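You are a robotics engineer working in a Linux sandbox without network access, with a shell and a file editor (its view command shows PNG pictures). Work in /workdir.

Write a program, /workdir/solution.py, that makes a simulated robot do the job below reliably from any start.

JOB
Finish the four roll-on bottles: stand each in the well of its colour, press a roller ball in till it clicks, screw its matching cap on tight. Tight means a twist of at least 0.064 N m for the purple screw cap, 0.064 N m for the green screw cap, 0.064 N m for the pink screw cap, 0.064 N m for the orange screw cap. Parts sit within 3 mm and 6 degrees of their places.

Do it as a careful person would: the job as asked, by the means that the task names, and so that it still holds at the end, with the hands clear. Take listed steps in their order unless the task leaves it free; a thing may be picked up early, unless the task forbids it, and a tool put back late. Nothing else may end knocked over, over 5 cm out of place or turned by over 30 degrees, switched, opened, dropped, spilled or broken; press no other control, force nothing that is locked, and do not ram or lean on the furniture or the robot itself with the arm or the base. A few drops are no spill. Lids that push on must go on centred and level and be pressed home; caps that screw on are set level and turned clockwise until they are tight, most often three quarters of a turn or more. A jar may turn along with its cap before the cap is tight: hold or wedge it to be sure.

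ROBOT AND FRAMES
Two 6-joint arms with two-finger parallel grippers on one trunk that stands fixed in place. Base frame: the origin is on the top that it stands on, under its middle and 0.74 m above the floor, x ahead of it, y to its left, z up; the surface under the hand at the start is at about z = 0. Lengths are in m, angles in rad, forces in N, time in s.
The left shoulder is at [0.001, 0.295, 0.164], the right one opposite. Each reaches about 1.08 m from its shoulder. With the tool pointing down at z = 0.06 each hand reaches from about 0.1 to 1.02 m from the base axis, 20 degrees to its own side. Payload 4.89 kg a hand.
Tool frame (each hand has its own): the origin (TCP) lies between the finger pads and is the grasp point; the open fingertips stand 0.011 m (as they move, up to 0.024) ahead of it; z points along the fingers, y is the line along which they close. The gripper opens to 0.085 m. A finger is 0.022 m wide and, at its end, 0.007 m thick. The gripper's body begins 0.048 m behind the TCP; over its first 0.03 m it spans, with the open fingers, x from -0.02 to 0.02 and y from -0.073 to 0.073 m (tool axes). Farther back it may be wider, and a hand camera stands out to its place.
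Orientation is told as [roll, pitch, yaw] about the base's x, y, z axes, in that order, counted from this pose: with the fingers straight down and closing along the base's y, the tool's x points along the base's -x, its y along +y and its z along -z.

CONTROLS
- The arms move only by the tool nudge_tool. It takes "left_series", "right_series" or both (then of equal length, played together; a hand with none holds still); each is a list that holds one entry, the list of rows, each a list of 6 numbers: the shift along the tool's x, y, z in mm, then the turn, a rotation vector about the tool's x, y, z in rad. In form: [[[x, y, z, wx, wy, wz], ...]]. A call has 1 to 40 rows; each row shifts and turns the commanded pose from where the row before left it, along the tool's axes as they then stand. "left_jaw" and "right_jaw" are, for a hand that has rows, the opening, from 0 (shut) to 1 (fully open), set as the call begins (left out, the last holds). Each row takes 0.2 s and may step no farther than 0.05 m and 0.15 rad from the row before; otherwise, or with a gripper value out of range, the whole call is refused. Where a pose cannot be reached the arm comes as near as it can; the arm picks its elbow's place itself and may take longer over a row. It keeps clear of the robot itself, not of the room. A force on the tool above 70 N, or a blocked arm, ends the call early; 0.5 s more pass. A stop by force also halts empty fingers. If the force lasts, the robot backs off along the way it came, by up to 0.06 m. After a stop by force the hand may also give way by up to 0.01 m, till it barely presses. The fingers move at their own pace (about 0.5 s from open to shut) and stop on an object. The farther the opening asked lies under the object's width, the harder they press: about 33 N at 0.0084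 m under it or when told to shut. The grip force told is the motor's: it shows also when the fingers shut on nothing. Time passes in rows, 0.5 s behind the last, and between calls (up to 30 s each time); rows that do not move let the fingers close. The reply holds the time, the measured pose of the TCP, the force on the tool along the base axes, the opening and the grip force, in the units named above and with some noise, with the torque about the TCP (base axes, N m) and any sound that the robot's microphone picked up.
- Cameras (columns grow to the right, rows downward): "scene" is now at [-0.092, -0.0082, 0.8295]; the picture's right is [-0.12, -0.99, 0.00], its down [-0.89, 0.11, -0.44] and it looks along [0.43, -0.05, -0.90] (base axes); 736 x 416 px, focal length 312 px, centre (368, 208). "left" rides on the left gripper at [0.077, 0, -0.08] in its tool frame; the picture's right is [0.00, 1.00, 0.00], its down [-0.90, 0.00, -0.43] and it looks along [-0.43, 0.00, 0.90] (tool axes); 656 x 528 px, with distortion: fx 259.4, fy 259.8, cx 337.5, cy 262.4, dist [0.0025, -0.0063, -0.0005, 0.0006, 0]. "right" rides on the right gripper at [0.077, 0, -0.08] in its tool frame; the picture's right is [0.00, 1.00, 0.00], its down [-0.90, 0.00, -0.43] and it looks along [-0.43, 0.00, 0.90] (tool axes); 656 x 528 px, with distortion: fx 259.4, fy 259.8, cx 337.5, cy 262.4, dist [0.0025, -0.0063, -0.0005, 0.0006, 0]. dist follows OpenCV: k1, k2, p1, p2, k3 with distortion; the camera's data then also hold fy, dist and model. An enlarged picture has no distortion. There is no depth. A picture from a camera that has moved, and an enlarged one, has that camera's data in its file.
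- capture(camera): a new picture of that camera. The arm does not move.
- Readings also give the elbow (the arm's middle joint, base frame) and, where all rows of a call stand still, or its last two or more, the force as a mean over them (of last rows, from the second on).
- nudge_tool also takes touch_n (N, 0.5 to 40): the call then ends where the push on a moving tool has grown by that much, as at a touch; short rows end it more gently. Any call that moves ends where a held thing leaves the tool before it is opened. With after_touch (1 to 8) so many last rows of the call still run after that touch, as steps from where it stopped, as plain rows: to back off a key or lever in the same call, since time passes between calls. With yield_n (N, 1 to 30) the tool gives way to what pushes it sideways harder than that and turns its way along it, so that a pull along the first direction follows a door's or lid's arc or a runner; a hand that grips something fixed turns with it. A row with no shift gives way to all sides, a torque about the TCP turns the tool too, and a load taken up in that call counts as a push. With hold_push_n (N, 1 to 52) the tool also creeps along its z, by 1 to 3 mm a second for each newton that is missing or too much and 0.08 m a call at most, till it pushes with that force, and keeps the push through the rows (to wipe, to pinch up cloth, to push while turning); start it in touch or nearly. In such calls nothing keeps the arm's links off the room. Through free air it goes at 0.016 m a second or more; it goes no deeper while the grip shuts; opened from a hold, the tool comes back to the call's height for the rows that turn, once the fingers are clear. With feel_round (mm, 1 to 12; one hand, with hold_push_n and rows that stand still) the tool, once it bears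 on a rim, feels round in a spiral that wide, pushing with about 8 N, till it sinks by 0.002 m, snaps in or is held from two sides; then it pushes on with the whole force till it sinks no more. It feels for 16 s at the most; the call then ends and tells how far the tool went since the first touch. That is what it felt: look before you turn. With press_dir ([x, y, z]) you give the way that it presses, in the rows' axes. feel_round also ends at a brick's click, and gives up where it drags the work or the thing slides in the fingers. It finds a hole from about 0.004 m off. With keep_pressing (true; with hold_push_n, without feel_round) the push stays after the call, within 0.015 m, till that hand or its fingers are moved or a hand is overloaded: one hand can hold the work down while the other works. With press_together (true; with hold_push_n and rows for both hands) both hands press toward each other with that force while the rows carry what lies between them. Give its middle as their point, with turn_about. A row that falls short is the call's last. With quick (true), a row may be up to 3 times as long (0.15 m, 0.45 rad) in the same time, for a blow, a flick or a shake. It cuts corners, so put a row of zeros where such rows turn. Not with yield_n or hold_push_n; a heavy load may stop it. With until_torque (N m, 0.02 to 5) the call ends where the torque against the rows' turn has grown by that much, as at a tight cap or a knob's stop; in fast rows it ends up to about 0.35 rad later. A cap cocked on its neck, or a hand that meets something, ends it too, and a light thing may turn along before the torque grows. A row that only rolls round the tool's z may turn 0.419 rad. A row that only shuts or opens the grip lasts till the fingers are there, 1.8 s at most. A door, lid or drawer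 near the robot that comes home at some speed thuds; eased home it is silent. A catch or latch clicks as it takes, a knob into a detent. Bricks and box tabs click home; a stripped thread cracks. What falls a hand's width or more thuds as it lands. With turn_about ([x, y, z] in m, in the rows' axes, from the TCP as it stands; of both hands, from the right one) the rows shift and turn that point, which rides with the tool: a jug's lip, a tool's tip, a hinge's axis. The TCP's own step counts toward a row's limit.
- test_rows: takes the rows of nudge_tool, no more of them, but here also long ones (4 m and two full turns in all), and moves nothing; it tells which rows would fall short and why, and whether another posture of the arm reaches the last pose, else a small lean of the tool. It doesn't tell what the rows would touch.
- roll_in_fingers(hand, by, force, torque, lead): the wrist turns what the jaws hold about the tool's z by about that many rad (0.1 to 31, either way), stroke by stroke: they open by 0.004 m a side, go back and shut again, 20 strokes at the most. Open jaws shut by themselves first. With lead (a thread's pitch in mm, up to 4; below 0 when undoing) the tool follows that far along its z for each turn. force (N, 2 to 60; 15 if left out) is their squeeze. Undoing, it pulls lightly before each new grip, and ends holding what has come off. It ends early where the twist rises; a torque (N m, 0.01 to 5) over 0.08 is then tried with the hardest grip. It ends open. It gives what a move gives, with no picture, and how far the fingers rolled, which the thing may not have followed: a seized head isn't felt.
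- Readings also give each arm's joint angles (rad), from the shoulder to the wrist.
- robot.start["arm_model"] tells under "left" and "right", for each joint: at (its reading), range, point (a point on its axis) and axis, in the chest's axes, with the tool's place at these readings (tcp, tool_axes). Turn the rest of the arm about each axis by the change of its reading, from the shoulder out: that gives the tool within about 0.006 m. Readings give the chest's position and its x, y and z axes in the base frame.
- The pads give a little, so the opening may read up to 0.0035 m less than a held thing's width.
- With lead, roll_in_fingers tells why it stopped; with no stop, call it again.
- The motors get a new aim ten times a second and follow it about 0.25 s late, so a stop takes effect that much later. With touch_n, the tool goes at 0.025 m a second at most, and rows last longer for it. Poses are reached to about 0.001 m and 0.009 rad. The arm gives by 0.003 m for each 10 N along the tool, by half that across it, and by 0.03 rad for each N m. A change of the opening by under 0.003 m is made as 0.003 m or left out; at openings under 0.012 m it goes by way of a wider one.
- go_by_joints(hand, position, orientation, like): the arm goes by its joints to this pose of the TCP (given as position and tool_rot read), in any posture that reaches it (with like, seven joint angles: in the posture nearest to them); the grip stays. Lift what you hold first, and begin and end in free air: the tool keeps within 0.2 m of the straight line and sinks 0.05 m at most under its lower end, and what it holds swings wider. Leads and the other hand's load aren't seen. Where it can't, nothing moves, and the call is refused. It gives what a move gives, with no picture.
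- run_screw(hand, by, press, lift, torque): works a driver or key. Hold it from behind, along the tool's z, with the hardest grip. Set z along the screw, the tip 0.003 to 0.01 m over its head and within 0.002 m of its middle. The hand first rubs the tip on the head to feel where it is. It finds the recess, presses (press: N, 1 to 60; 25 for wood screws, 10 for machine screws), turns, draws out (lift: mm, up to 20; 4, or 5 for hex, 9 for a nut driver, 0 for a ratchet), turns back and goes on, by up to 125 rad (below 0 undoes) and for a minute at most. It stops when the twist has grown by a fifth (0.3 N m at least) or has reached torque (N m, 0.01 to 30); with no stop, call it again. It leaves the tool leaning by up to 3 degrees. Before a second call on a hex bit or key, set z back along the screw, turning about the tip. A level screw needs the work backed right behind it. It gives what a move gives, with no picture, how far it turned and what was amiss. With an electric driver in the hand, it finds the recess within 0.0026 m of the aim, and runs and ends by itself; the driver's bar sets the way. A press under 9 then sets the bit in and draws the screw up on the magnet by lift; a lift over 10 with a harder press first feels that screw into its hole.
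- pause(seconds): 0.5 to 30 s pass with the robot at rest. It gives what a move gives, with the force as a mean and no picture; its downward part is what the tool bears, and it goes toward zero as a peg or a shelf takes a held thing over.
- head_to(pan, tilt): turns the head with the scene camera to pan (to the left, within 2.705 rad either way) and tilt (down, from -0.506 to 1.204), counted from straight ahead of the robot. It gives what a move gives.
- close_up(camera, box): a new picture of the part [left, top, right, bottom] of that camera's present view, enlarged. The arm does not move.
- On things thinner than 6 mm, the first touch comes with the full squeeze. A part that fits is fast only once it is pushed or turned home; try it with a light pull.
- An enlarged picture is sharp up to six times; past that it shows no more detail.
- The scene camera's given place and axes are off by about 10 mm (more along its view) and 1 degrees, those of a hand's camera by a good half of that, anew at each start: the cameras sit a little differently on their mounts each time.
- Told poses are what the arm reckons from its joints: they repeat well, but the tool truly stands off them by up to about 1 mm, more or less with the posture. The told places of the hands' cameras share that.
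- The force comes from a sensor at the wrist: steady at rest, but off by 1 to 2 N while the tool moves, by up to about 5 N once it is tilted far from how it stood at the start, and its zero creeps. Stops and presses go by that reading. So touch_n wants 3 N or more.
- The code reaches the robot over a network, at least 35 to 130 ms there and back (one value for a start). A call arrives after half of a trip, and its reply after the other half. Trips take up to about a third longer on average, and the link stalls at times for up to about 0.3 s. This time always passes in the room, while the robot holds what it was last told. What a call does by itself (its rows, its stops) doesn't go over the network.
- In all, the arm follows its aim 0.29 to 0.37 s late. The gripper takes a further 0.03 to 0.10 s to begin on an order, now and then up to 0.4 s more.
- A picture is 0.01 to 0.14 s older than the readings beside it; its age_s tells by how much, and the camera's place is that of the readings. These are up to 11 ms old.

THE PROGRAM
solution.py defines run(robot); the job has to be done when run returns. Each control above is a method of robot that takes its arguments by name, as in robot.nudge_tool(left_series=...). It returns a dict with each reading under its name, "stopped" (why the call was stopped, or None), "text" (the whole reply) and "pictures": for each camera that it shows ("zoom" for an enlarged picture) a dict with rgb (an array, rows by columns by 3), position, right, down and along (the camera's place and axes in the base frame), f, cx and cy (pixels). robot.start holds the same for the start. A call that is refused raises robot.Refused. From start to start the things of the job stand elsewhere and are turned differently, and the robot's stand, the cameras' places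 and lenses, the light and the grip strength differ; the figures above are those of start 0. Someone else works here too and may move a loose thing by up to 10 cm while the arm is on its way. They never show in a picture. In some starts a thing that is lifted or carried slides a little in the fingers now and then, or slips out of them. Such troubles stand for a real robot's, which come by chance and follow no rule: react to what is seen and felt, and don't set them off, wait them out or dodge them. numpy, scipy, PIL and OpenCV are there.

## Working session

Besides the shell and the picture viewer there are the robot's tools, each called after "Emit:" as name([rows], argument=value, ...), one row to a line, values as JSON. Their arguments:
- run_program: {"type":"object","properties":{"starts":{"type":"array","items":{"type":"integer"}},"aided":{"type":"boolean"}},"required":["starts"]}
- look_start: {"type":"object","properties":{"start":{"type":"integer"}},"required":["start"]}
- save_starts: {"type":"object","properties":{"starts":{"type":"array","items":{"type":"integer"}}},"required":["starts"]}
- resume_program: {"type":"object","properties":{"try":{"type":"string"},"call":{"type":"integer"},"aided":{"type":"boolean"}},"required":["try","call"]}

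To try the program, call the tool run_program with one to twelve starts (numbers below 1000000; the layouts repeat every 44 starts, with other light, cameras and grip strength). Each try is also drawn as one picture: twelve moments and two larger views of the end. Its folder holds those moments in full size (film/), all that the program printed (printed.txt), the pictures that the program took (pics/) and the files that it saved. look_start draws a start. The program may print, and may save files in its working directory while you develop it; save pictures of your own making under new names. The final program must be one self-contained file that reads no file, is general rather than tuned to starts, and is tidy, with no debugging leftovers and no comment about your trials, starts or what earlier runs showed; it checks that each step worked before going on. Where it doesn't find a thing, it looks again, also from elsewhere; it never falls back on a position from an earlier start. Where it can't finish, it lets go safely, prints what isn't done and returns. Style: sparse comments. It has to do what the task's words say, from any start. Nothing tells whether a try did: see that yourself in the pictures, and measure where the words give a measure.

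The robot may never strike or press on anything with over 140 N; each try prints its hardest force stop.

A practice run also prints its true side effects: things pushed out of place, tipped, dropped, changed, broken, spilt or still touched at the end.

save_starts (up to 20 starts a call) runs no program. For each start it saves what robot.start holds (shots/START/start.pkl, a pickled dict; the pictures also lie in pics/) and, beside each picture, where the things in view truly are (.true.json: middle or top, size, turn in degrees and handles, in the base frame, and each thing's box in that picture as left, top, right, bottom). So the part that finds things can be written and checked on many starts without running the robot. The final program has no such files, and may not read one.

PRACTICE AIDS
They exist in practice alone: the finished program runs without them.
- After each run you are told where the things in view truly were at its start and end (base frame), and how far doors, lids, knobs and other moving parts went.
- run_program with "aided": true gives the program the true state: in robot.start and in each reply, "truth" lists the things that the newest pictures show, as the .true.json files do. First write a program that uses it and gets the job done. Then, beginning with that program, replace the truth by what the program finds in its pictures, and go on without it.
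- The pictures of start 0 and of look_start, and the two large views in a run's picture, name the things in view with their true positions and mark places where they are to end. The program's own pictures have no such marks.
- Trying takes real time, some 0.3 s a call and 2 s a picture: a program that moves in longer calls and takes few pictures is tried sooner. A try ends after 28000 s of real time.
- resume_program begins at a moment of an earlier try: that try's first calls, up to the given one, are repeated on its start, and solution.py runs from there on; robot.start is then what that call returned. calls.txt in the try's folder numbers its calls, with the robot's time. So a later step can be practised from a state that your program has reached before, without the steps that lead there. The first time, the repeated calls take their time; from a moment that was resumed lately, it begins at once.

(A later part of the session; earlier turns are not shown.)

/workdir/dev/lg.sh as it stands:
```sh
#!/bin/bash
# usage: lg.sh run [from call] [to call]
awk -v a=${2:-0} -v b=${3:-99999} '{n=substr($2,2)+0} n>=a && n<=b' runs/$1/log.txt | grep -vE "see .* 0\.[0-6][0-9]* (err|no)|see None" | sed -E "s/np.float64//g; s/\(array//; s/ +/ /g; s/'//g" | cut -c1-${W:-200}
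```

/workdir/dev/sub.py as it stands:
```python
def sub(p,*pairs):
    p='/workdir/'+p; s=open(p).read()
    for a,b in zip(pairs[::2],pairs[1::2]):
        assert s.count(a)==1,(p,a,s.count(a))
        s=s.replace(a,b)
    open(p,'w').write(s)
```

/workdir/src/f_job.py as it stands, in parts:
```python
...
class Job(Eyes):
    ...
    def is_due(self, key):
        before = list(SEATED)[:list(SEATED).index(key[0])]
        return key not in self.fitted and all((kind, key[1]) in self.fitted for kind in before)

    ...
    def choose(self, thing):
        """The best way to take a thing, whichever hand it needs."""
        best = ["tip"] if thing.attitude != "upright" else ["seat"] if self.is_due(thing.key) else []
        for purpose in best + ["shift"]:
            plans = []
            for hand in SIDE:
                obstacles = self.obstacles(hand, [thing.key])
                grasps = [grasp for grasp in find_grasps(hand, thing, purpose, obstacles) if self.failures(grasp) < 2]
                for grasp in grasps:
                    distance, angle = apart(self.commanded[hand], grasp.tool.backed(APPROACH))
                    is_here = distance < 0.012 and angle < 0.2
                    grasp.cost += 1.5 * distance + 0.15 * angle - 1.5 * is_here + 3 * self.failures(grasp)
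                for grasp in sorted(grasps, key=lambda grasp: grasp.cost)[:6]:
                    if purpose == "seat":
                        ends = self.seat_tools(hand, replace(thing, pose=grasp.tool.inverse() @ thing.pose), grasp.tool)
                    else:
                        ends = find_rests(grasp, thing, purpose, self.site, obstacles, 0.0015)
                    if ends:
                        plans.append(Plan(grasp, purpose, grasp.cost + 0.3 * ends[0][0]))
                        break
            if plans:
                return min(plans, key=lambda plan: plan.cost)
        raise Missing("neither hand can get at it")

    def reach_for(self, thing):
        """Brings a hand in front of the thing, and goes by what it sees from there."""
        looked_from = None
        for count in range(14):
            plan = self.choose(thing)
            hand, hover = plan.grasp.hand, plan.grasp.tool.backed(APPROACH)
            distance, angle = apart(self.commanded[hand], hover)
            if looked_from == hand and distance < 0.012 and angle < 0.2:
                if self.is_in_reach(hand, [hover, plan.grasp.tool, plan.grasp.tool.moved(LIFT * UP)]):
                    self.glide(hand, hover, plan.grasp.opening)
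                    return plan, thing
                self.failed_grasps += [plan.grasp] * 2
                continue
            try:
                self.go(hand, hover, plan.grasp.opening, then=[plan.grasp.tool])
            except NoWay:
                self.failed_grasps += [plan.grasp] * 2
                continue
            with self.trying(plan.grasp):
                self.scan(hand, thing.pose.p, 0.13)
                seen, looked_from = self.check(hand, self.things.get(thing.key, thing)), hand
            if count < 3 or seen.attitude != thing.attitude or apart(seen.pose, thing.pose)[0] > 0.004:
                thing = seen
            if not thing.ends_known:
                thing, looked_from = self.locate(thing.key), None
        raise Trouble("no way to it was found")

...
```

Emit:
run_program(starts=[100,101,102,103,104,105,106,107,108,109,110,111], aided=false)

```text
start 100: the program ran to its end; ended at 727 s after 464 calls; force stops 0; side effects: none; picture: runs/035_start100/film.png
truly, at the start (base frame, m): lavender oil bottle middle [0.384, -0.067, 0.048], turned -80.0 degrees; mint oil bottle middle [0.327, 0.322, 0.048], turned 54.0 degrees; rose oil bottle middle [0.242, 0.257, 0.048], turned 11.0 degrees; orange oil bottle middle [0.125, 0.276, 0.013], turned -125.0 degrees; roller ball middle [0.316, -0.154, 0.031], turned -100.0 degrees; purple screw cap middle [0.141, -0.131, 0.024], turned 156.0 degrees; roller ball middle [0.308, -0.198, 0.031], turned -100.0 degrees; green screw cap middle [0.382, -0.013, 0.024], turned -138.0 degrees; roller ball middle [0.3, -0.242, 0.031], turned -100.0 degrees; pink screw cap middle [0.113, 0.123, 0.012], turned -150.0 degrees; roller ball middle [0.293, -0.287, 0.031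], turned -100.0 degrees; orange screw cap middle [0.199, -0.306, 0.024], turned 146.0 degrees; roll-on bottle leaflet middle [0.539, -0.056, 0.133], turned -97.0 degrees
truly, at the end (base frame, m): lavender oil bottle middle [0.271, 0.11, 0.06], turned -12.0 degrees; mint oil bottle middle [0.261, 0.055, 0.06], turned 78.0 degrees; rose oil bottle middle [0.252, -0.001, 0.06], turned -13.0 degrees; orange oil bottle middle [0.242, -0.056, 0.06], turned -103.0 degrees; purple screw cap middle [0.271, 0.11, 0.098], turned 161.0 degrees; green screw cap middle [0.261, 0.055, 0.098], turned -84.0 degrees; pink screw cap middle [0.252, -0.001, 0.098], turned 134.0 degrees; roller ball middle [0.242, -0.056, 0.098], turned -50.0 degrees; orange screw cap middle [0.242, -0.056, 0.098], turned 120.0 degrees; capping block middle [0.256, 0.027, 0.03], turned -100.0 degrees; grey work board middle [0.276, 0.024, 0.014], turned -100.0 degrees; roll-on bottle leaflet middle [0.539, -0.056, 0.133], turned -97.0 degrees
t 726.7 calls 464 real 1664

start 101: the program ran to its end; ended at 633 s after 450 calls; force stops 0; side effects: none; picture: runs/035_start101/film.png
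truly, at the start (base frame, m): lavender oil bottle middle [0.312, 0.196, 0.048], turned -166.0 degrees; mint oil bottle middle [0.481, 0.19, 0.048], turned 13.0 degrees; rose oil bottle middle [0.369, 0.159, 0.048], turned -31.0 degrees; orange oil bottle middle [0.301, 0.391, 0.013], turned 158.0 degrees; roller ball middle [0.373, -0.195, 0.031], turned -99.0 degrees; purple screw cap middle [0.263, -0.345, 0.024], turned 148.0 degrees; green screw cap middle [0.247, 0.052, 0.024], turned 134.0 degrees; pink screw cap middle [0.398, -0.161, 0.024], turned -139.0 degrees; orange screw cap middle [0.305, -0.203, 0.024], turned -163.0 degrees; roll-on bottle leaflet middle [0.571, -0.175, 0.133], turned -97.0 degrees; grey work board middle [0.33, -0.019, 0.014], turned -99.0 degrees; capping block middle [0.311, -0.016, 0.03], turned -99.0 degrees
truly, at the end (base frame, m): lavender oil bottle middle [0.324, 0.067, 0.06], turned 168.0 degrees; mint oil bottle middle [0.315, 0.012, 0.06], turned -12.0 degrees; rose oil bottle middle [0.306, -0.044, 0.06], turned -102.0 degrees; orange oil bottle middle [0.297, -0.099, 0.06], turned 78.0 degrees; roller ball middle [0.324, 0.067, 0.098], turned -50.0 degrees; purple screw cap middle [0.324, 0.067, 0.098], turned -119.0 degrees; green screw cap middle [0.315, 0.012, 0.098], turned 164.0 degrees; pink screw cap middle [0.306, -0.044, 0.098], turned 27.0 degrees; roller ball middle [0.297, -0.099, 0.098], turned -51.0 degrees; orange screw cap middle [0.297, -0.099, 0.098], turned 143.0 degrees; capping block middle [0.311, -0.016, 0.03], turned -99.0 degrees; grey work board middle [0.33, -0.019, 0.014], turned -99.0 degrees; roll-on bottle leaflet middle [0.571, -0.175, 0.133], turned -97.0 degrees
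t 632.9 calls 450 real 1585

start 102: the program ran to its end; ended at 568 s after 393 calls; force stops 0; side effects: none; picture: runs/035_start102/film.png
truly, at the start (base frame, m): lavender oil bottle middle [0.37, 0.33, 0.048], turned -59.0 degrees; mint oil bottle middle [0.149, -0.015, 0.048], turned 6.0 degrees; rose oil bottle middle [0.41, 0.089, 0.048], turned -9.0 degrees; orange oil bottle middle [0.396, -0.104, 0.048], turned 32.0 degrees; roller ball middle [0.344, -0.182, 0.031], turned -92.0 degrees; purple screw cap middle [0.197, -0.248, 0.024], turned 114.0 degrees; roller ball middle [0.343, -0.227, 0.031], turned -92.0 degrees; green screw cap middle [0.163, -0.148, 0.024], turned 63.0 degrees; roller ball middle [0.341, -0.272, 0.031], turned -92.0 degrees; orange screw cap middle [0.39, -0.054, 0.024], turned 69.0 degrees; roll-on bottle leaflet middle [0.552, 0.05, 0.133], turned -94.0 degrees
truly, at the end (base frame, m): lavender oil bottle middle [0.263, 0.072, 0.06], turned -95.0 degrees; mint oil bottle middle [0.261, 0.016, 0.06], turned -5.0 degrees; rose oil bottle middle [0.259, -0.04, 0.06], turned -5.0 degrees; orange oil bottle middle [0.257, -0.096, 0.06], turned -5.0 degrees; roller ball middle [0.263, 0.072, 0.098], turned -47.0 degrees; purple screw cap middle [0.263, 0.072, 0.098], turned 34.0 degrees; roller ball middle [0.261, 0.016, 0.098], turned -67.0 degrees; green screw cap middle [0.261, 0.016, 0.098], turned 60.0 degrees; roller ball middle [0.259, -0.04, 0.098], turned -68.0 degrees; pink screw cap middle [0.259, -0.04, 0.098], turned 32.0 degrees; roller ball middle [0.257, -0.096, 0.098], turned -67.0 degrees; orange screw cap middle [0.257, -0.096, 0.098], turned 89.0 degrees; capping block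 middle [0.26, -0.012, 0.03], turned -92.0 degrees; grey work board middle [0.28, -0.012, 0.014], turned -92.0 degrees; roll-on bottle leaflet middle [0.552, 0.05, 0.133], turned -94.0 degrees
t 568.1 calls 393 real 1361

start 103: the program ran to its end; ended at 681 s after 470 calls; force stops 0; side effects: none; picture: runs/035_start103/film.png
truly, at the start (base frame, m): lavender oil bottle middle [0.101, 0.095, 0.013], turned 113.0 degrees; mint oil bottle middle [0.433, 0.081, 0.048], turned 74.0 degrees; rose oil bottle middle [0.357, 0.213, 0.048], turned -163.0 degrees; orange oil bottle middle [0.213, 0.212, 0.048], turned 92.0 degrees; roller ball middle [0.431, -0.151, 0.031], turned -77.0 degrees; purple screw cap middle [0.403, -0.055, 0.024], turned -148.0 degrees; roller ball middle [0.44, -0.195, 0.031], turned -77.0 degrees; green screw cap middle [0.163, -0.378, 0.012], turned -152.0 degrees; roller ball middle [0.45, -0.239, 0.031], turned -77.0 degrees; pink screw cap middle [0.488, -0.126, 0.024], turned 102.0 degrees; roller ball middle [0.46, -0.283, 0.031], turned -77.0 degrees; orange screw cap middle [0.567, -0.162, 0.012], turned 90.0 degrees; roll-on bottle leaflet middle [0.57, 0.089, 0.133], turned -78.0 degrees; capping block middle [0.306, -0.007, 0.03], turned -77.0 degrees; grey work board middle [0.326, -0.003, 0.014], turned -77.0 degrees
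truly, at the end (base frame, m): lavender oil bottle middle [0.288, 0.075, 0.06], turned -80.0 degrees; mint oil bottle middle [0.301, 0.02, 0.06], turned 10.0 degrees; rose oil bottle middle [0.313, -0.035, 0.06], turned -170.0 degrees; orange oil bottle middle [0.325, -0.089, 0.06], turned 100.0 degrees; roller ball middle [0.288, 0.075, 0.098], turned -38.0 degrees; purple screw cap middle [0.288, 0.075, 0.098], turned 115.0 degrees; green screw cap middle [0.301, 0.02, 0.098], turned 117.0 degrees; pink screw cap middle [0.313, -0.035, 0.098], turned 133.0 degrees; roller ball middle [0.325, -0.089, 0.098], turned -68.0 degrees; orange screw cap middle [0.325, -0.089, 0.098], turned 46.0 degrees; capping block middle [0.307, -0.007, 0.03], turned -77.0 degrees; grey work board middle [0.326, -0.003, 0.014], turned -77.0 degrees; roll-on bottle leaflet middle [0.57, 0.089, 0.133], turned -78.0 degrees
t 680.6 calls 470 real 1594

start 104: the program ran to its end; ended at 798 s after 475 calls; force stops 0; side effects: none; picture: runs/035_start104/film.png
truly, at the start (base frame, m): lavender oil bottle middle [0.4, 0.198, 0.048], turned 75.0 degrees; mint oil bottle middle [0.397, -0.016, 0.048], turned 132.0 degrees; rose oil bottle middle [0.344, 0.292, 0.048], turned -8.0 degrees; orange oil bottle middle [0.114, 0.162, 0.013], turned -67.0 degrees; roller ball middle [0.373, -0.196, 0.031], turned -91.0 degrees; purple screw cap middle [0.175, -0.24, 0.024], turned 163.0 degrees; roller ball middle [0.372, -0.241, 0.031], turned -91.0 degrees; green screw cap middle [0.42, -0.076, 0.024], turned -127.0 degrees; roller ball middle [0.37, -0.286, 0.031], turned -91.0 degrees; pink screw cap middle [0.21, -0.362, 0.024], turned -73.0 degrees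; roller ball middle [0.369, -0.331, 0.031], turned -91.0 degrees; orange screw cap middle [0.041, -0.112, 0.012], turned 13.0 degrees; roll-on bottle leaflet middle [0.561, -0.052, 0.133], turned -91.0 degrees; capping block middle [0.287, -0.026, 0.03], turned -91.0 degrees; grey work board middle [0.307, -0.026, 0.014], turned -91.0 degrees
truly, at the end (base frame, m): lavender oil bottle middle [0.289, 0.058, 0.06], turned 86.0 degrees; mint oil bottle middle [0.288, 0.002, 0.06], turned 86.0 degrees; rose oil bottle middle [0.286, -0.054, 0.06], turned -94.0 degrees; orange oil bottle middle [0.285, -0.11, 0.06], turned -94.0 degrees; roller ball middle [0.289, 0.058, 0.098], turned -36.0 degrees; purple screw cap middle [0.289, 0.058, 0.098], turned -23.0 degrees; roller ball middle [0.288, 0.002, 0.098], turned -66.0 degrees; green screw cap middle [0.288, 0.002, 0.098], turned -82.0 degrees; roller ball middle [0.286, -0.054, 0.098], turned -66.0 degrees; pink screw cap middle [0.286, -0.054, 0.098], turned -103.0 degrees; roller ball middle [0.285, -0.11, 0.098], turned -66.0 degrees; orange screw cap middle [0.285, -0.11, 0.098], turned 31.0 degrees; capping block middle [0.287, -0.026, 0.03], turned -91.0 degrees; grey work board middle [0.307, -0.027, 0.014], turned -91.0 degrees; roll-on bottle leaflet middle [0.561, -0.052, 0.133], turned -91.0 degrees
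t 798.1 calls 475 real 1790

start 105: the program ran to its end; ended at 611 s after 442 calls; force stops 0; side effects: none; picture: runs/035_start105/film.png
truly, at the start (base frame, m): lavender oil bottle middle [0.171, 0.038, 0.048], turned -55.0 degrees; mint oil bottle middle [0.24, 0.22, 0.048], turned 100.0 degrees; rose oil bottle middle [0.268, 0.329, 0.048], turned 33.0 degrees; orange oil bottle middle [0.31, 0.16, 0.048], turned 137.0 degrees; roller ball middle [0.371, -0.145, 0.031], turned -80.0 degrees; purple screw cap middle [0.345, -0.002, 0.024], turned 94.0 degrees; roller ball middle [0.378, -0.189, 0.031], turned -80.0 degrees; green screw cap middle [0.255, -0.335, 0.024], turned -10.0 degrees; roller ball middle [0.386, -0.234, 0.031], turned -80.0 degrees; pink screw cap middle [0.206, -0.148, 0.024], turned -155.0 degrees; roller ball middle [0.394, -0.278, 0.031], turned -80.0 degrees; orange screw cap middle [0.387, -0.104, 0.024], turned -101.0 degrees; roll-on bottle leaflet middle [0.531, 0.058, 0.133], turned -79.0 degrees; capping block middle [0.253, 0.005, 0.03], turned -80.0 degrees; grey work board middle [0.273, 0.008, 0.014], turned -80.0 degrees
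truly, at the end (base frame, m): lavender oil bottle middle [0.239, 0.087, 0.06], turned -83.0 degrees; mint oil bottle middle [0.248, 0.032, 0.06], turned 97.0 degrees; rose oil bottle middle [0.258, -0.023, 0.06], turned 7.0 degrees; orange oil bottle middle [0.268, -0.078, 0.06], turned 97.0 degrees; roller ball middle [0.239, 0.087, 0.098], turned -73.0 degrees; purple screw cap middle [0.239, 0.087, 0.098], turned -60.0 degrees; roller ball middle [0.248, 0.032, 0.098], turned -74.0 degrees; green screw cap middle [0.248, 0.032, 0.098], turned 20.0 degrees; roller ball middle [0.258, -0.023, 0.098], turned -73.0 degrees; pink screw cap middle [0.258, -0.023, 0.098], turned -97.0 degrees; roller ball middle [0.268, -0.078, 0.098], turned -74.0 degrees; orange screw cap middle [0.268, -0.078, 0.098], turned -46.0 degrees; capping block middle [0.253, 0.005, 0.03], turned -80.0 degrees; grey work board middle [0.273, 0.008, 0.014], turned -80.0 degrees; roll-on bottle leaflet middle [0.531, 0.058, 0.133], turned -79.0 degrees
130s #120 roller ball: it is no longer where it was
t 610.5 calls 442 real 1470

start 106: the program ran to its end; ended at 630 s after 432 calls; force stops 0; side effects: none; picture: runs/035_start106/film.png
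truly, at the start (base frame, m): lavender oil bottle middle [0.357, 0.107, 0.048], turned -129.0 degrees; mint oil bottle middle [0.389, 0.257, 0.048], turned 91.0 degrees; rose oil bottle middle [0.43, 0.107, 0.048], turned -121.0 degrees; orange oil bottle middle [0.29, 0.107, 0.048], turned -136.0 degrees; roller ball middle [0.406, -0.229, 0.031], turned -87.0 degrees; purple screw cap middle [0.405, -0.087, 0.024], turned 149.0 degrees; roller ball middle [0.408, -0.274, 0.031], turned -87.0 degrees; green screw cap middle [0.245, -0.296, 0.024], turned 0.0 degrees; roller ball middle [0.41, -0.319, 0.031], turned -87.0 degrees; pink screw cap middle [0.279, -0.408, 0.024], turned 165.0 degrees; roller ball middle [0.413, -0.364, 0.031], turned -87.0 degrees; orange screw cap middle [0.526, -0.321, 0.012], turned 170.0 degrees; roll-on bottle leaflet middle [0.591, -0.037, 0.133], turned -86.0 degrees; capping block middle [0.307, -0.067, 0.03], turned -87.0 degrees; grey work board middle [0.327, -0.066, 0.014], turned -87.0 degrees
truly, at the end (base frame, m): lavender oil bottle middle [0.302, 0.017, 0.06], turned -179.0 degrees; mint oil bottle middle [0.305, -0.039, 0.06], turned 90.0 degrees; rose oil bottle middle [0.308, -0.095, 0.06], turned -180.0 degrees; orange oil bottle middle [0.311, -0.151, 0.06], turned -180.0 degrees; roller ball middle [0.302, 0.017, 0.098], turned -56.0 degrees; purple screw cap middle [0.302, 0.017, 0.098], turned 22.0 degrees; roller ball middle [0.305, -0.039, 0.098], turned -56.0 degrees; green screw cap middle [0.305, -0.039, 0.098], turned 11.0 degrees; roller ball middle [0.308, -0.095, 0.098], turned -56.0 degrees; pink screw cap middle [0.308, -0.095, 0.098], turned -7.0 degrees; roller ball middle [0.311, -0.151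, 0.098], turned -56.0 degrees; orange screw cap middle [0.311, -0.151, 0.098], turned 96.0 degrees; capping block middle [0.307, -0.067, 0.03], turned -87.0 degrees; grey work board middle [0.327, -0.066, 0.014], turned -87.0 degrees; roll-on bottle leaflet middle [0.591, -0.037, 0.133], turned -86.0 degrees
t 630.1 calls 432 real 1482

start 107: the program ran to its end; ended at 666 s after 435 calls; force stops 0; side effects: none; picture: runs/035_start107/film.png
truly, at the start (base frame, m): lavender oil bottle middle [0.219, 0.307, 0.048], turned -33.0 degrees; mint oil bottle middle [0.215, 0.045, 0.048], turned 106.0 degrees; rose oil bottle middle [0.245, 0.126, 0.048], turned -128.0 degrees; orange oil bottle middle [0.263, 0.187, 0.048], turned 1.0 degrees; purple screw cap middle [0.253, -0.29, 0.024], turned 2.0 degrees; green screw cap middle [0.564, -0.375, 0.012], turned 167.0 degrees; pink screw cap middle [0.354, -0.289, 0.024], turned -89.0 degrees; orange screw cap middle [0.319, -0.211, 0.024], turned -87.0 degrees; roll-on bottle leaflet middle [0.613, 0.009, 0.133], turned -89.0 degrees
truly, at the end (base frame, m): lavender oil bottle middle [0.329, 0.049, 0.06], turned -91.0 degrees; mint oil bottle middle [0.332, -0.007, 0.06], turned 89.0 degrees; rose oil bottle middle [0.334, -0.063, 0.06], turned 179.0 degrees; orange oil bottle middle [0.336, -0.119, 0.06], turned -1.0 degrees; purple screw cap middle [0.329, 0.049, 0.098], turned 32.0 degrees; green screw cap middle [0.332, -0.007, 0.098], turned 78.0 degrees; pink screw cap middle [0.334, -0.063, 0.098], turned -161.0 degrees; roller ball middle [0.336, -0.119, 0.098], turned -88.0 degrees; orange screw cap middle [0.336, -0.119, 0.098], turned -32.0 degrees; capping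 block middle [0.333, -0.035, 0.03], turned -88.0 degrees; grey work board middle [0.353, -0.034, 0.014], turned -88.0 degrees; roll-on bottle leaflet middle [0.613, 0.009, 0.133], turned -89.0 degrees
t 666.1 calls 435 real 1506

start 108: the program ran to its end; ended at 541 s after 381 calls; force stops 0; side effects: none; picture: runs/035_start108/film.png
truly, at the start (base frame, m): lavender oil bottle middle [0.465, -0.019, 0.048], turned -34.0 degrees; mint oil bottle middle [0.35, 0.309, 0.048], turned 125.0 degrees; rose oil bottle middle [0.448, 0.044, 0.048], turned -3.0 degrees; orange oil bottle middle [0.363, 0.188, 0.048], turned 162.0 degrees; roller ball middle [0.433, -0.177, 0.031], turned -81.0 degrees; purple screw cap middle [0.367, -0.251, 0.024], turned -21.0 degrees; roller ball middle [0.44, -0.221, 0.031], turned -81.0 degrees; green screw cap middle [0.471, -0.086, 0.024], turned 121.0 degrees; roller ball middle [0.448, -0.266, 0.031], turned -81.0 degrees; pink screw cap middle [0.404, -0.341, 0.024], turned 113.0 degrees; roller ball middle [0.455, -0.31, 0.031], turned -81.0 degrees; orange screw cap middle [0.422, -0.058, 0.024], turned 96.0 degrees; roll-on bottle leaflet middle [0.576, 0.135, 0.133], turned -82.0 degrees; capping block middle [0.318, -0.026, 0.03], turned -81.0 degrees; grey work board middle [0.338, -0.022, 0.014], turned -81.0 degrees
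truly, at the end (base frame, m): lavender oil bottle middle [0.305, 0.057, 0.06], turned 6.0 degrees; mint oil bottle middle [0.314, 0.002, 0.06], turned 96.0 degrees; rose oil bottle middle [0.322, -0.053, 0.06], turned 6.0 degrees; orange oil bottle middle [0.331, -0.109, 0.06], turned 96.0 degrees; roller ball middle [0.305, 0.057, 0.098], turned -75.0 degrees; purple screw cap middle [0.305, 0.057, 0.098], turned -175.0 degrees; roller ball middle [0.314, 0.002, 0.098], turned -75.0 degrees; green screw cap middle [0.314, 0.002, 0.098], turned 83.0 degrees; roller ball middle [0.322, -0.053, 0.098], turned -75.0 degrees; pink screw cap middle [0.322, -0.053, 0.098], turned 119.0 degrees; roller ball middle [0.331, -0.109, 0.098], turned -75.0 degrees; orange screw cap middle [0.331, -0.109, 0.098], turned 28.0 degrees; capping block middle [0.318, -0.026, 0.03], turned -81.0 degrees; grey work board middle [0.338, -0.022, 0.014], turned -81.0 degrees; roll-on bottle leaflet middle [0.576, 0.135, 0.133], turned -82.0 degrees
t 540.9 calls 381 real 1318

start 109: the program ran to its end; ended at 621 s after 428 calls; force stops 0; side effects: none; picture: runs/035_start109/film.png
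truly, at the start (base frame, m): lavender oil bottle middle [0.217, 0.342, 0.048], turned -179.0 degrees; mint oil bottle middle [0.339, 0.359, 0.048], turned 94.0 degrees; rose oil bottle middle [0.148, 0.022, 0.048], turned 175.0 degrees; orange oil bottle middle [0.34, 0.12, 0.048], turned -179.0 degrees; purple screw cap middle [0.268, -0.27, 0.024], turned -176.0 degrees; green screw cap middle [0.129, -0.038, 0.012], turned -167.0 degrees; pink screw cap middle [0.41, -0.261, 0.024], turned -125.0 degrees; orange screw cap middle [0.238, -0.232, 0.024], turned 38.0 degrees; roll-on bottle leaflet middle [0.525, 0.048, 0.133], turned -83.0 degrees; capping block middle [0.252, 0.016, 0.03], turned -83.0 degrees; grey work board middle [0.272, 0.018, 0.014], turned -83.0 degrees
truly, at the end (base frame, m): lavender oil bottle middle [0.243, 0.099, 0.06], turned -176.0 degrees; mint oil bottle middle [0.249, 0.044, 0.06], turned 94.0 degrees; rose oil bottle middle [0.255, -0.012, 0.06], turned -176.0 degrees; orange oil bottle middle [0.262, -0.067, 0.06], turned -176.0 degrees; purple screw cap middle [0.243, 0.099, 0.098], turned -158.0 degrees; green screw cap middle [0.249, 0.044, 0.098], turned -158.0 degrees; pink screw cap middle [0.255, -0.012, 0.098], turned -95.0 degrees; roller ball middle [0.262, -0.067, 0.098], turned -50.0 degrees; orange screw cap middle [0.262, -0.067, 0.098], turned -26.0 degrees; capping block middle [0.252, 0.016, 0.03], turned -83.0 degrees; grey work board middle [0.272, 0.018, 0.014], turned -83.0 degrees; roll-on bottle leaflet middle [0.525, 0.048, 0.133], turned -83.0 degrees
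t 621.0 calls 428 real 1513

start 110: the program ran to its end; ended at 936 s after 752 calls; force stops 0; side effects: none; picture: runs/035_start110/film.png
truly, at the start (base frame, m): lavender oil bottle middle [0.387, 0.243, 0.048], turned -91.0 degrees; mint oil bottle middle [0.219, 0.429, 0.048], turned 86.0 degrees; rose oil bottle middle [0.394, 0.34, 0.048], turned -65.0 degrees; orange oil bottle middle [0.182, 0.227, 0.048], turned 79.0 degrees; roller ball middle [0.421, -0.033, 0.031], turned -81.0 degrees; purple screw cap middle [0.401, 0.136, 0.024], turned -123.0 degrees; roller ball middle [0.428, -0.077, 0.031], turned -81.0 degrees; green screw cap middle [0.449, -0.204, 0.024], turned -163.0 degrees; roller ball middle [0.435, -0.121, 0.031], turned -81.0 degrees; pink screw cap middle [0.285, -0.207, 0.024], turned 158.0 degrees; roller ball middle [0.442, -0.166, 0.031], turned -81.0 degrees; orange screw cap middle [0.313, -0.123, 0.024], turned -172.0 degrees; roll-on bottle leaflet middle [0.586, 0.184, 0.133], turned -83.0 degrees; capping block middle [0.306, 0.119, 0.03], turned -81.0 degrees; grey work board middle [0.325, 0.122, 0.014], turned -81.0 degrees
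truly, at the end (base frame, m): lavender oil bottle middle [0.293, 0.202, 0.06], turned -84.0 degrees; mint oil bottle middle [0.301, 0.146, 0.06], turned 96.0 degrees; rose oil bottle middle [0.31, 0.091, 0.06], turned -84.0 degrees; orange oil bottle middle [0.318, 0.035, 0.06], turned 99.0 degrees; roller ball middle [0.293, 0.202, 0.098], turned -45.0 degrees; purple screw cap middle [0.293, 0.202, 0.098], turned 66.0 degrees; roller ball middle [0.301, 0.146, 0.098], turned -46.0 degrees; green screw cap middle [0.301, 0.146, 0.098], turned -148.0 degrees; roller ball middle [0.31, 0.091, 0.098], turned -45.0 degrees; pink screw cap middle [0.31, 0.091, 0.098], turned 18.0 degrees; orange screw cap middle [0.288, -0.527, 0.012], turned 75.0 degrees; linen towel middle [-0.128, -0.541, 0.232], its own corners [[0.011, -0.506, 0.094], [-0.261, -0.553, 0.098], [-0.258, -0.576, 0.146], [0.012, -0.531, 0.149]], 7% lying open
510s #345 pink cap: stopped in row 19 (right hand): the held thing left the tool; the commanded pose is now the measured one
604s #395 pink cap: stopped in row 20 (right hand): the held thing left the tool; the commanded pose is now the measured one
633s #420 pink cap: the fingers did not close round it
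758s #501 orange cap: stopped in row 4 (right hand): the held thing left the tool; the commanded pose is now the measured one
832s #584 orange cap: no way to it was found
867s #640 orange cap: no way to it was found
901s #696 orange cap: no way to it was found
935s #752 orange cap: no way to it was found
aborted
t 935.2 calls 752 real 2068

start 111: the program ran to its end; ended at 723 s after 495 calls; force stops 0; side effects: none; picture: runs/035_start111/film.png
truly, at the start (base frame, m): lavender oil bottle middle [0.241, -0.066, 0.048], turned -73.0 degrees; mint oil bottle middle [0.176, 0.128, 0.048], turned -56.0 degrees; rose oil bottle middle [0.225, 0.303, 0.048], turned -38.0 degrees; orange oil bottle middle [0.21, 0.086, 0.048], turned 84.0 degrees; roller ball middle [0.411, -0.13, 0.031], turned -82.0 degrees; purple screw cap middle [0.397, -0.004, 0.024], turned 174.0 degrees; roller ball middle [0.417, -0.175, 0.031], turned -82.0 degrees; green screw cap middle [0.404, 0.13, 0.024], turned -177.0 degrees; roller ball middle [0.424, -0.22, 0.031], turned -82.0 degrees; roller ball middle [0.43, -0.264, 0.031], turned -82.0 degrees; orange screw cap middle [0.436, -0.088, 0.024], turned -160.0 degrees; roll-on bottle leaflet middle [0.592, -0.012, 0.133], turned -79.0 degrees; capping block middle [0.299, 0.023, 0.03], turned -82.0 degrees; grey work board middle [0.319, 0.026, 0.014], turned -82.0 degrees
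truly, at the end (base frame, m): lavender oil bottle middle [0.287, 0.106, 0.06], turned -85.0 degrees; mint oil bottle middle [0.295, 0.051, 0.06], turned -85.0 degrees; rose oil bottle middle [0.303, -0.005, 0.06], turned 5.0 degrees; orange oil bottle middle [0.311, -0.06, 0.06], turned 95.0 degrees; roller ball middle [0.287, 0.106, 0.098], turned -47.0 degrees; purple screw cap middle [0.287, 0.106, 0.098], turned -158.0 degrees; roller ball middle [0.295, 0.051, 0.098], turned -47.0 degrees; green screw cap middle [0.295, 0.051, 0.098], turned 100.0 degrees; roller ball middle [0.303, -0.005, 0.098], turned -49.0 degrees; pink screw cap middle [0.303, -0.005, 0.098], turned -124.0 degrees; roller ball middle [0.311, -0.06, 0.098], turned -48.0 degrees; orange screw cap middle [0.311, -0.06, 0.098], turned 151.0 degrees; capping block middle [0.299, 0.023, 0.03], turned -82.0 degrees; grey work board middle [0.319, 0.026, 0.014], turned -82.0 degrees; roll-on bottle leaflet middle [0.592, -0.012, 0.133], turned -79.0 degrees
61s #60 purple bottle: stopped in row 4 (right hand): the held thing left the tool; the commanded pose is now the measured one
243s #194 roller ball: stopped in row 4 (left hand): the held thing left the tool; the commanded pose is now the measured one
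572s #396 pink cap: stopped in row 4 (right hand): the held thing left the tool; the commanded pose is now the measured one
579s #410 pink cap: it is no longer where it was
t 723.1 calls 495 real 1659
```

View /workdir/runs/035_start110/film.png

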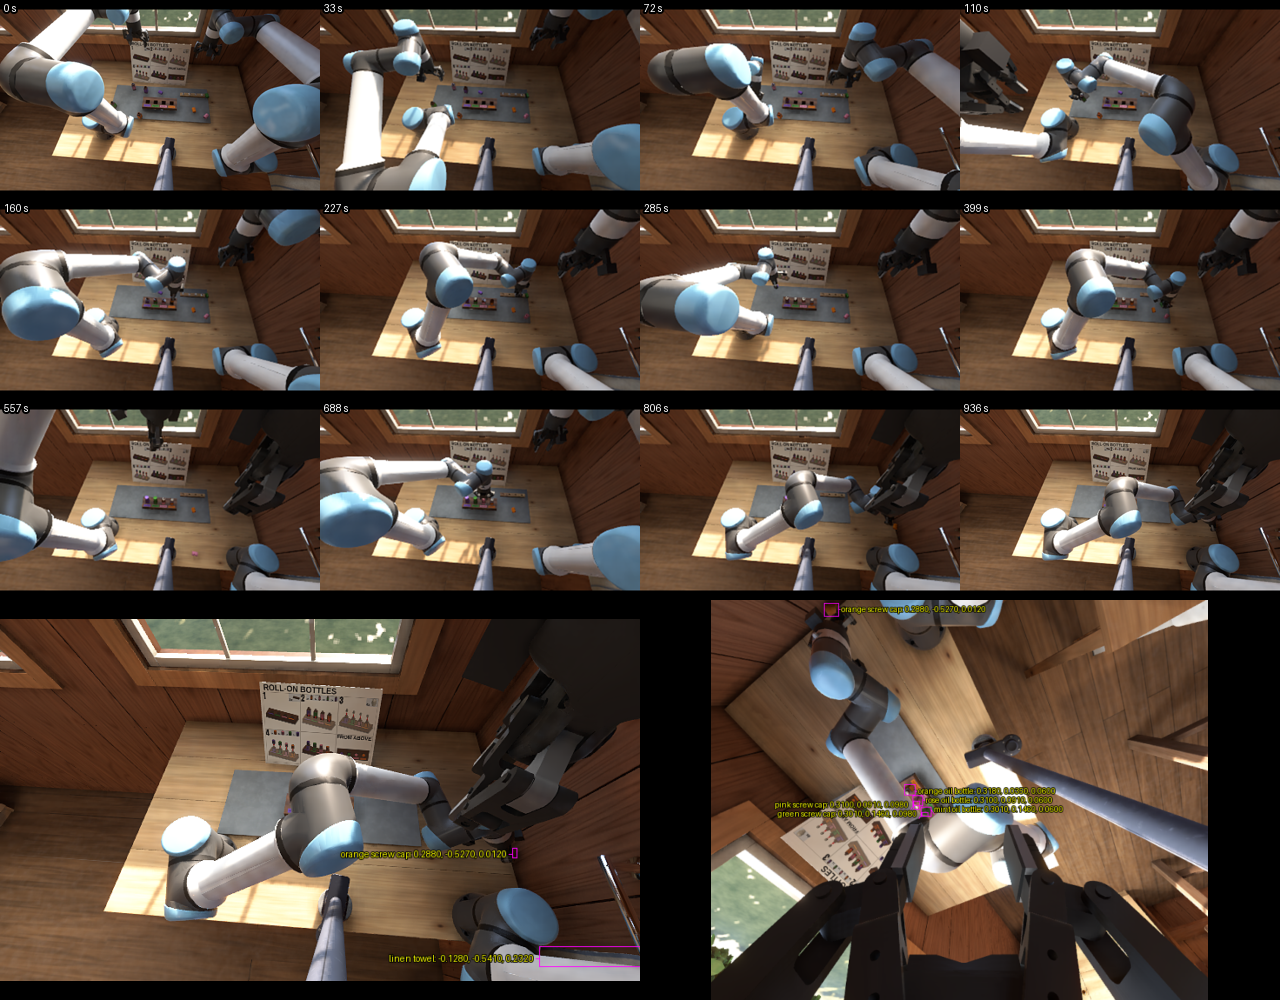

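```bash
cd /workdir && W=150 dev/lg.sh 035_start110 490 590 | cut -c1-150 | head -90
```

```text
 743.3 #490 r 19 {touch_n: 4} [ 284. -117.1 45.1] F [-0.3, -4.2, 2.0] Tz 0.36 w 0.0235 [stopped in row 17 (right hand): the force on the tool changed 
 746.0 #492 plan orange cap upright seat right cost 0.3 down -1.0 cpu 0.1
 749.8 #496 see (orange cap, upright) 0.96 no truth
 749.8 #496 plan orange cap upright seat right cost -1.4 down -1.0 cpu 0.1
 754.9 #499 r 12 {touch_n: 7} [ 297.6 -125.4 46.9] F [0.3, -0.1, 0.3] Tz 0.0 w 0.0396 []
 757.8 #501 r 4 {} [ 297.6 -125.4 106.6] F [0.4, 0.2, 0.0] Tz -0.01 w 0.0 [stopped in row 4 (right hand): the held thing left the tool; the commanded 
 757.8 #501 PRINT orange cap: stopped in row 4 (right hand): the held thing left the tool; the commanded pose is now the measured one
 757.8 #501 empty_hands
 759.2 #502 search [(cap, 3)]
 761.2 #504 view right True [239.7 -45.5 0. ]
 761.2 #507 see (orange cap, lying) 0.8 no truth
 764.9 #509 view right True [239.7 -45.5 0. ]
 769.1 #512 view right True [220. -0. 0.]
 772.3 #516 view right True [ 200. -200. 0.]
 776.5 #519 view right True [200. 200. 0.]
 780.6 #522 view right True [ 450. -200. 0.]
 780.6 #525 see (orange cap, lying) 0.84 no truth
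 780.6 #525 view right False [ 634.1 -116.5 12. ]
 780.6 #525 view right False [ 634.1 -116.5 12. ]
 780.6 #525 view right False [ 634.1 -116.5 12. ]
 780.6 #525 view left False [ 634.1 -116.5 12. ]
 780.6 #525 view left False [ 634.1 -116.5 12. ]
 780.6 #525 view left False [ 634.1 -116.5 12. ]
 780.6 #525 plan orange cap lying shift left cost 8.0 down -0.77 cpu 0.2
 798.2 #532 see (orange cap, lying) 0.93 no truth
 798.2 #532 view right False [ 634.2 -115.9 12. ]
 798.2 #532 view right False [ 634.2 -115.9 12. ]
 798.2 #532 view right False [ 634.2 -115.9 12. ]
 798.2 #532 view left False [ 634.2 -115.9 12. ]
 798.2 #532 view left False [ 634.2 -115.9 12. ]
 798.2 #532 view left False [ 634.2 -115.9 12. ]
 798.2 #532 plan orange cap lying shift left cost 8.0 down -0.77 cpu 0.3
 800.7 #536 see (orange cap, lying) 0.88 no truth
 800.7 #536 view right False [ 633.6 -115.1 12. ]
 800.7 #536 view right False [ 633.6 -115.1 12. ]
 800.7 #536 view right False [ 633.6 -115.1 12. ]
 800.7 #536 view left False [ 633.6 -115.1 12. ]
 800.7 #536 view left False [ 633.6 -115.1 12. ]
 800.7 #536 view left False [ 633.6 -115.1 12. ]
 800.7 #536 plan orange cap lying shift left cost 7.6 down -0.77 cpu 0.2
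 803.2 #540 see (orange cap, lying) 0.92 no truth
 803.2 #540 view right False [ 634.1 -115.9 12. ]
 803.2 #540 view right False [ 634.1 -115.9 12. ]
 803.2 #540 view right False [ 634.1 -115.9 12. ]
 803.2 #540 view left False [ 634.1 -115.9 12. ]
 803.2 #540 view left False [ 634.1 -115.9 12. ]
 803.2 #540 view left False [ 634.1 -115.9 12. ]
 803.2 #540 plan orange cap lying shift left cost 7.9 down -0.77 cpu 0.3
 805.9 #544 see (orange cap, lying) 0.92 no truth
 805.9 #544 view right False [ 634.3 -115.5 12. ]
 805.9 #544 view right False [ 634.3 -115.5 12. ]
 805.9 #544 view right False [ 634.3 -115.5 12. ]
 805.9 #544 view left False [ 634.3 -115.5 12. ]
 805.9 #544 view left False [ 634.3 -115.5 12. ]
 805.9 #544 view left False [ 634.3 -115.5 12. ]
 805.9 #544 plan orange cap lying shift left cost 6.7 down -0.77 cpu 0.2
 808.5 #548 see (orange cap, lying) 0.93 no truth
 808.5 #548 view right False [ 634.1 -115.6 12. ]
 808.5 #548 view right False [ 634.1 -115.6 12. ]
 808.5 #548 view right False [ 634.1 -115.6 12. ]
 808.5 #548 view left False [ 634.1 -115.6 12. ]
 808.5 #548 view left False [ 634.1 -115.6 12. ]
 808.5 #548 view left False [ 634.1 -115.6 12. ]
 808.5 #548 plan orange cap lying shift left cost 7.9 down -0.77 cpu 0.3
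 811.2 #552 see (orange cap, lying) 0.93 no truth
 811.2 #552 view right False [ 634.2 -115.3 12. ]
 811.2 #552 view right False [ 634.2 -115.3 12. ]
 811.2 #552 view right False [ 634.2 -115.3 12. ]
 811.2 #552 view left False [ 634.2 -115.3 12. ]
 811.2 #552 view left False [ 634.2 -115.3 12. ]
 811.2 #552 view left False [ 634.2 -115.3 12. ]
 811.2 #552 plan orange cap lying shift left cost 6.7 down -0.77 cpu 0.2
 813.8 #556 see (orange cap, lying) 0.92 no truth
 813.8 #556 view right False [ 634. -115.8 12. ]
 813.8 #556 view right False [ 634. -115.8 12. ]
 813.8 #556 view right False [ 634. -115.8 12. ]
 813.8 #556 view left False [ 634. -115.8 12. ]
 813.8 #556 view left False [ 634. -115.8 12. ]
 813.8 #556 view left False [ 634. -115.8 12. ]
 813.8 #556 plan orange cap lying shift left cost 7.9 down -0.77 cpu 0.3
 816.5 #560 see (orange cap, lying) 0.92 no truth
 816.5 #560 view right False [ 634.3 -115.5 12. ]
 816.5 #560 view right False [ 634.3 -115.5 12. ]
 816.5 #560 view right False [ 634.3 -115.5 12. ]
 816.5 #560 view left False [ 634.3 -115.5 12. ]
 816.5 #560 view left False [ 634.3 -115.5 12. ]
 816.5 #560 view left False [ 634.3 -115.5 12. ]
 816.5 #560 plan orange cap lying shift left cost 7.3 down -0.77 cpu 0.2
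 819.0 #564 see (orange cap, lying) 0.91 no truth
 819.0 #564 view right False [ 634.1 -116. 12. ]
```

```bash
cd /workdir && python3 - <<'EOF'
import sys; sys.path.insert(0,'dev')
from sub import sub
sub('src/f_job.py',
'''        best = ["tip"] if thing.attitude != "upright" else ["seat"] if self.is_due(thing.key) else []
        for purpose in best + ["shift"]:
''',
'''        best = ["tip"] if thing.attitude != "upright" else ["seat"] if self.is_due(thing.key) else []
        for purpose in (best if thing.ends_known else []) + ["shift"]:
''',
'''            if not thing.ends_known:
                thing, looked_from''',
'''            if not thing.ends_known and plan.purpose != "shift":
                thing, looked_from''')
EOF
ls dev; cat dev/drop2.py; grep -l "left the tool\|slipped" runs/0{24,27,30,35}*/printed.txt | wc -l; ls -d runs/0{24,27,30,35}* | wc -l; grep -h "left the tool\|slipped" runs/0{24,27,30,35}*/printed.txt | sed 's/^[0-9]*s #[0-9]* //' | cut -c1-50 | sed 's/^\(purple\|green\|pink\|orange\|roller\) //' | sort | uniq -c
```

```text
S.pkl
b1.py
b2.py
b3.py
b5.py
b6.py
b7.py
balls.pkl
base.py
build.sh
c1.py
c2.py
c3.py
caps.pkl
clean.py
col1.py
col2.py
col3.py
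col4.py
col5.py
col6.py
col7.pkl
col7.py
collect.py
cols.pkl
crook.py
drop.py
drop2.py
e1.py
e2.py
e3.py
e4.py
e5.py
e6.py
e7.py
e8.py
e9.py
g1.py
g2.py
g3.py
g4.py
h1.py
hs.py
k1.py
kin.py
lay0.png
lay1.png
lay2.png
lay2.py
layouts.py
lg.sh
lint.py
m.png
m2.png
mont.py
mv.py
o1.py
o2.py
p1.py
p2.py
pr.sh
room.py
s1.py
s2.py
s3.py
s4.py
s5.py
show.py
sim.py
simall.out
simall.sh
src_022
src_024
src_030
sub.py
tq.py
v1.py
v2.py
v3.py
wrap.py
x1.py

_LIMIT = 40
_R = np.random.default_rng(); _N = [0]
def _pb(s, hand):
    load = s.load[hand]
    taken = [t.pose.p for t in s.things.values() if t.kind == 'ball']
    free = [p for p in s.site.to_world(SOCKETS) if all(np.linalg.norm(p - q) > 0.02 for q in taken)]
    p = free[_R.integers(len(free))] + np.r_[_R.normal(0, 0.002, 2), 0]
    h = _R.uniform(0.02, 0.07)
    for yaw in sorted(np.arange(12) * np.pi / 6, key=lambda y: apart(Pose(p, tool_rotation(y)), s.commanded[hand])[1]):
        R = tool_rotation(yaw); tool = Pose(p + h * UP - R @ load.pose.p, R)
        if clearance(hand, joints_at(hand, [tool]), hand_spheres(0.03), s.obstacles(hand))[0] > 0.004:
            try: s.go(hand, tool); break
            except NoWay: pass
    s.set_jaws(hand, s.grip_width + 0.008); s.set_jaws(hand, 0.0)
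    s.look(hand)
    _say('DROP', round(h / MM), [(s.site.to_local(t['centre']) / MM, t['tilt']) for t in _S['truth'] if 'ball' in t['name'] and all(np.linalg.norm(q - t['centre']) > 0.004 for q in taken)])
    _N[0] += 1
    if _N[0] > 13: raise _Abort()
    raise Trouble('test drop')
Job.press_ball = _pb
Job.is_due = lambda s, key: key[0] == 'ball'
_pr = print
def print(*a, **k):
    if 'file' in k or 'test drop' not in str(a[0]): _pr(*a, **k)
9
48
      2 ball: stopped in row 4 (left hand): the hel
      1 ball: stopped in row 4 (right hand): the he
      1 ball: stopped in row 5 (left hand): the hel
      1 bottle: stopped in row 4 (left hand): the h
      1 bottle: stopped in row 4 (left hand): the he
      1 bottle: stopped in row 4 (right hand): the 
      1 bottle: stopped in row 5 (left hand): the he
      1 cap: it slipped in the fingers
      1 cap: stopped in row 19 (right hand): the held
      1 cap: stopped in row 20 (right hand): the held
      1 cap: stopped in row 4 (left hand): the held
      1 cap: stopped in row 4 (right hand): the hel
      2 cap: stopped in row 4 (right hand): the held 
      1 cap: stopped in row 5 (left hand): the held 
      1 cap: stopped in row 5 (left hand): the held t
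```

```bash
cd /workdir && cat dev/drop.py; grep -l "DROP" runs/*/log.txt | tr '\n' ' '; W=120 dev/lg.sh 035_start110 340 440 | grep -v "view.*False" | cut -c1-130 | head -60
```

```text
_LIMIT = 16
_dropped = set(); _KINDS = _G.get('_KINDS', ('ball',))
_travel = Arms.travel
def _tr(s, hand, route, opening=None):
    load = s.load[hand]
    if load and load.kind in _KINDS and load.key not in _dropped and _S.get('armed'):
        _dropped.add(load.key)
        k = [1, len(route) // 2, len(route), len(route) * 3 // 4][load.index]
        if load.index: s.follow(hand, route[:k])
        _say('DROP', load.name, s.site.to_local(s.measured(hand).p) / MM)
        s.set_jaws(hand, s.grip_width + 0.006); s.set_jaws(hand, 0.0)
        raise Trouble('test drop')
    return _travel(s, hand, route, opening)
Arms.travel = _tr
_go = Arms.go
def _g(s, hand, *a, **k):
    _S['armed'] = True
    try: return _go(s, hand, *a, **k)
    finally: _S['armed'] = False
Arms.go = _g
if _KINDS == ('ball',):
    _due = Job.is_due
    Job.is_due = lambda s, key: key[0] != 'cap' and _due(s, key)
runs/023_start0/log.txt runs/023_start2/log.txt runs/023_start3/log.txt runs/023_start9/log.txt runs/025_start22/log.txt runs/025_start25/log.txt runs/025_start34/log.txt runs/025_start4/log.txt runs/032_start26/log.txt runs/032_start3/log.txt runs/032_start37/log.txt runs/032_start9/log.txt  502.9 #341 r 12 {touch_n: 7} [ 292.4 -215.5 41.3] F [0.9, 1.8, 0.1] Tz 0.15 w 0.0407 []
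 505.6 #343 put_down right tip
 510.3 #345 r 20 {} [ 286.1 -174.1 133. ] F [-2.6, -1.0, 1.0] Tz 0.15 w 0.0 [stopped in row 19 (right hand): the held th
 510.3 #345 PRINT pink cap: stopped in row 19 (right hand): the held thing left the tool; the commanded pose is now the 
 510.3 #345 empty_hands
 511.4 #346 search [(cap, 2)]
 514.4 #348 view right True [299.7 -75.1 0. ]
 518.0 #352 view right True [299.7 -75.1 0. ]
 518.0 #354 see (pink cap, lying) 0.84 no truth
 525.5 #356 view right True [ 233.2 -311.3 12. ]
 525.5 #357 see (pink cap, lying) 0.96 no truth
 541.0 #362 view left True [ 234.4 -311.4 12. ]
 541.0 #363 see (pink cap, lying) 0.94 no truth
 546.5 #365 view left True [ 233.3 -311.5 12. ]
 546.5 #366 see (pink cap, lying) 0.87 no truth
 546.5 #366 plan pink cap lying shift right cost 4.5 down -0.77 cpu 0.3
 563.5 #373 see (pink cap, lying) 0.94 no truth
 563.5 #373 plan pink cap lying shift right cost 1.8 down -0.77 cpu 0.3
 569.0 #376 r 12 {touch_n: 7} [ 47.6 -159.6 28.5] F [-0.4, 2.3, 0.2] Tz 0.21 w 0.0473 []
 572.5 #378 put_down right shift
 581.1 #381 r 19 {touch_n: 4} [259.6 -71. 45.6] F [0.1, 0.0, 1.1] Tz 0.02 w 0.0308 [stopped in row 17 (right hand): the 
 586.2 #384 plan pink cap lying tip right cost 2.1 down -0.78 cpu 0.1
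 590.4 #388 see (pink cap, lying) 0.95 no truth
 590.4 #388 plan pink cap lying tip right cost -0.4 down -0.71 cpu 0.1
 595.7 #391 r 11 {touch_n: 7} [250.8 -55.6 40.2] F [-1.7, -3.4, 1.2] Tz 0.28 w 0.0405 []
 598.5 #393 put_down right tip
 603.9 #395 r 20 {} [390.1 298.9 95.1] F [2.0, 1.4, 0.5] Tz 0.26 w 0.0 [stopped in row 20 (right hand): the held thing l
 603.9 #395 PRINT pink cap: stopped in row 20 (right hand): the held thing left the tool; the commanded pose is now the 
 603.9 #395 empty_hands
 605.3 #396 search [(cap, 2)]
 612.5 #400 view left True [-180.6 104.8 0. ]
 612.5 #402 see (pink cap, lying) 0.95 no truth
 620.9 #409 view left True [-160.5 105.8 24. ]
 620.9 #410 see (pink cap, lying) 0.96 no truth
 620.9 #410 plan pink cap lying tip left cost 1.2 down -0.71 cpu 0.1
 624.3 #414 see (pink cap, lying) 0.96 no truth
 624.3 #414 plan pink cap lying tip left cost -0.6 down -0.71 cpu 0.1
 629.4 #417 l 11 {touch_n: 7} [391.8 277.5 40.1] F [-0.6, -2.2, -1.7] Tz -0.12 w 0.04 []
 633.3 #420 PRINT pink cap: the fingers did not close round it
 633.3 #420 empty_hands
 633.3 #420 plan pink cap lying tip left cost -0.4 down -0.79 cpu 0.1
 634.5 #424 see (pink cap, lying) 0.98 no truth
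 634.5 #425 see (pink cap, lying) 0.98 no truth
 634.5 #425 plan pink cap lying tip left cost 1.0 down -0.71 cpu 0.1
 637.7 #429 see (pink cap, lying) 0.98 no truth
 637.7 #429 plan pink cap lying tip left cost -0.6 down -0.71 cpu 0.1
 642.8 #432 l 11 {touch_n: 7} [387.2 333.1 40.8] F [-0.7, -2.1, -0.6] Tz -0.14 w 0.04 []
 645.5 #434 put_down left tip
 654.8 #437 l 19 {touch_n: 4} [377.9 357.3 45.2] F [-0.3, 0.8, 1.0] Tz 0.12 w 0.0235 [stopped in row 17 (left hand): the
 657.6 #439 plan pink cap upright seat left cost 0.5 down -1.0 cpu 0.1
```

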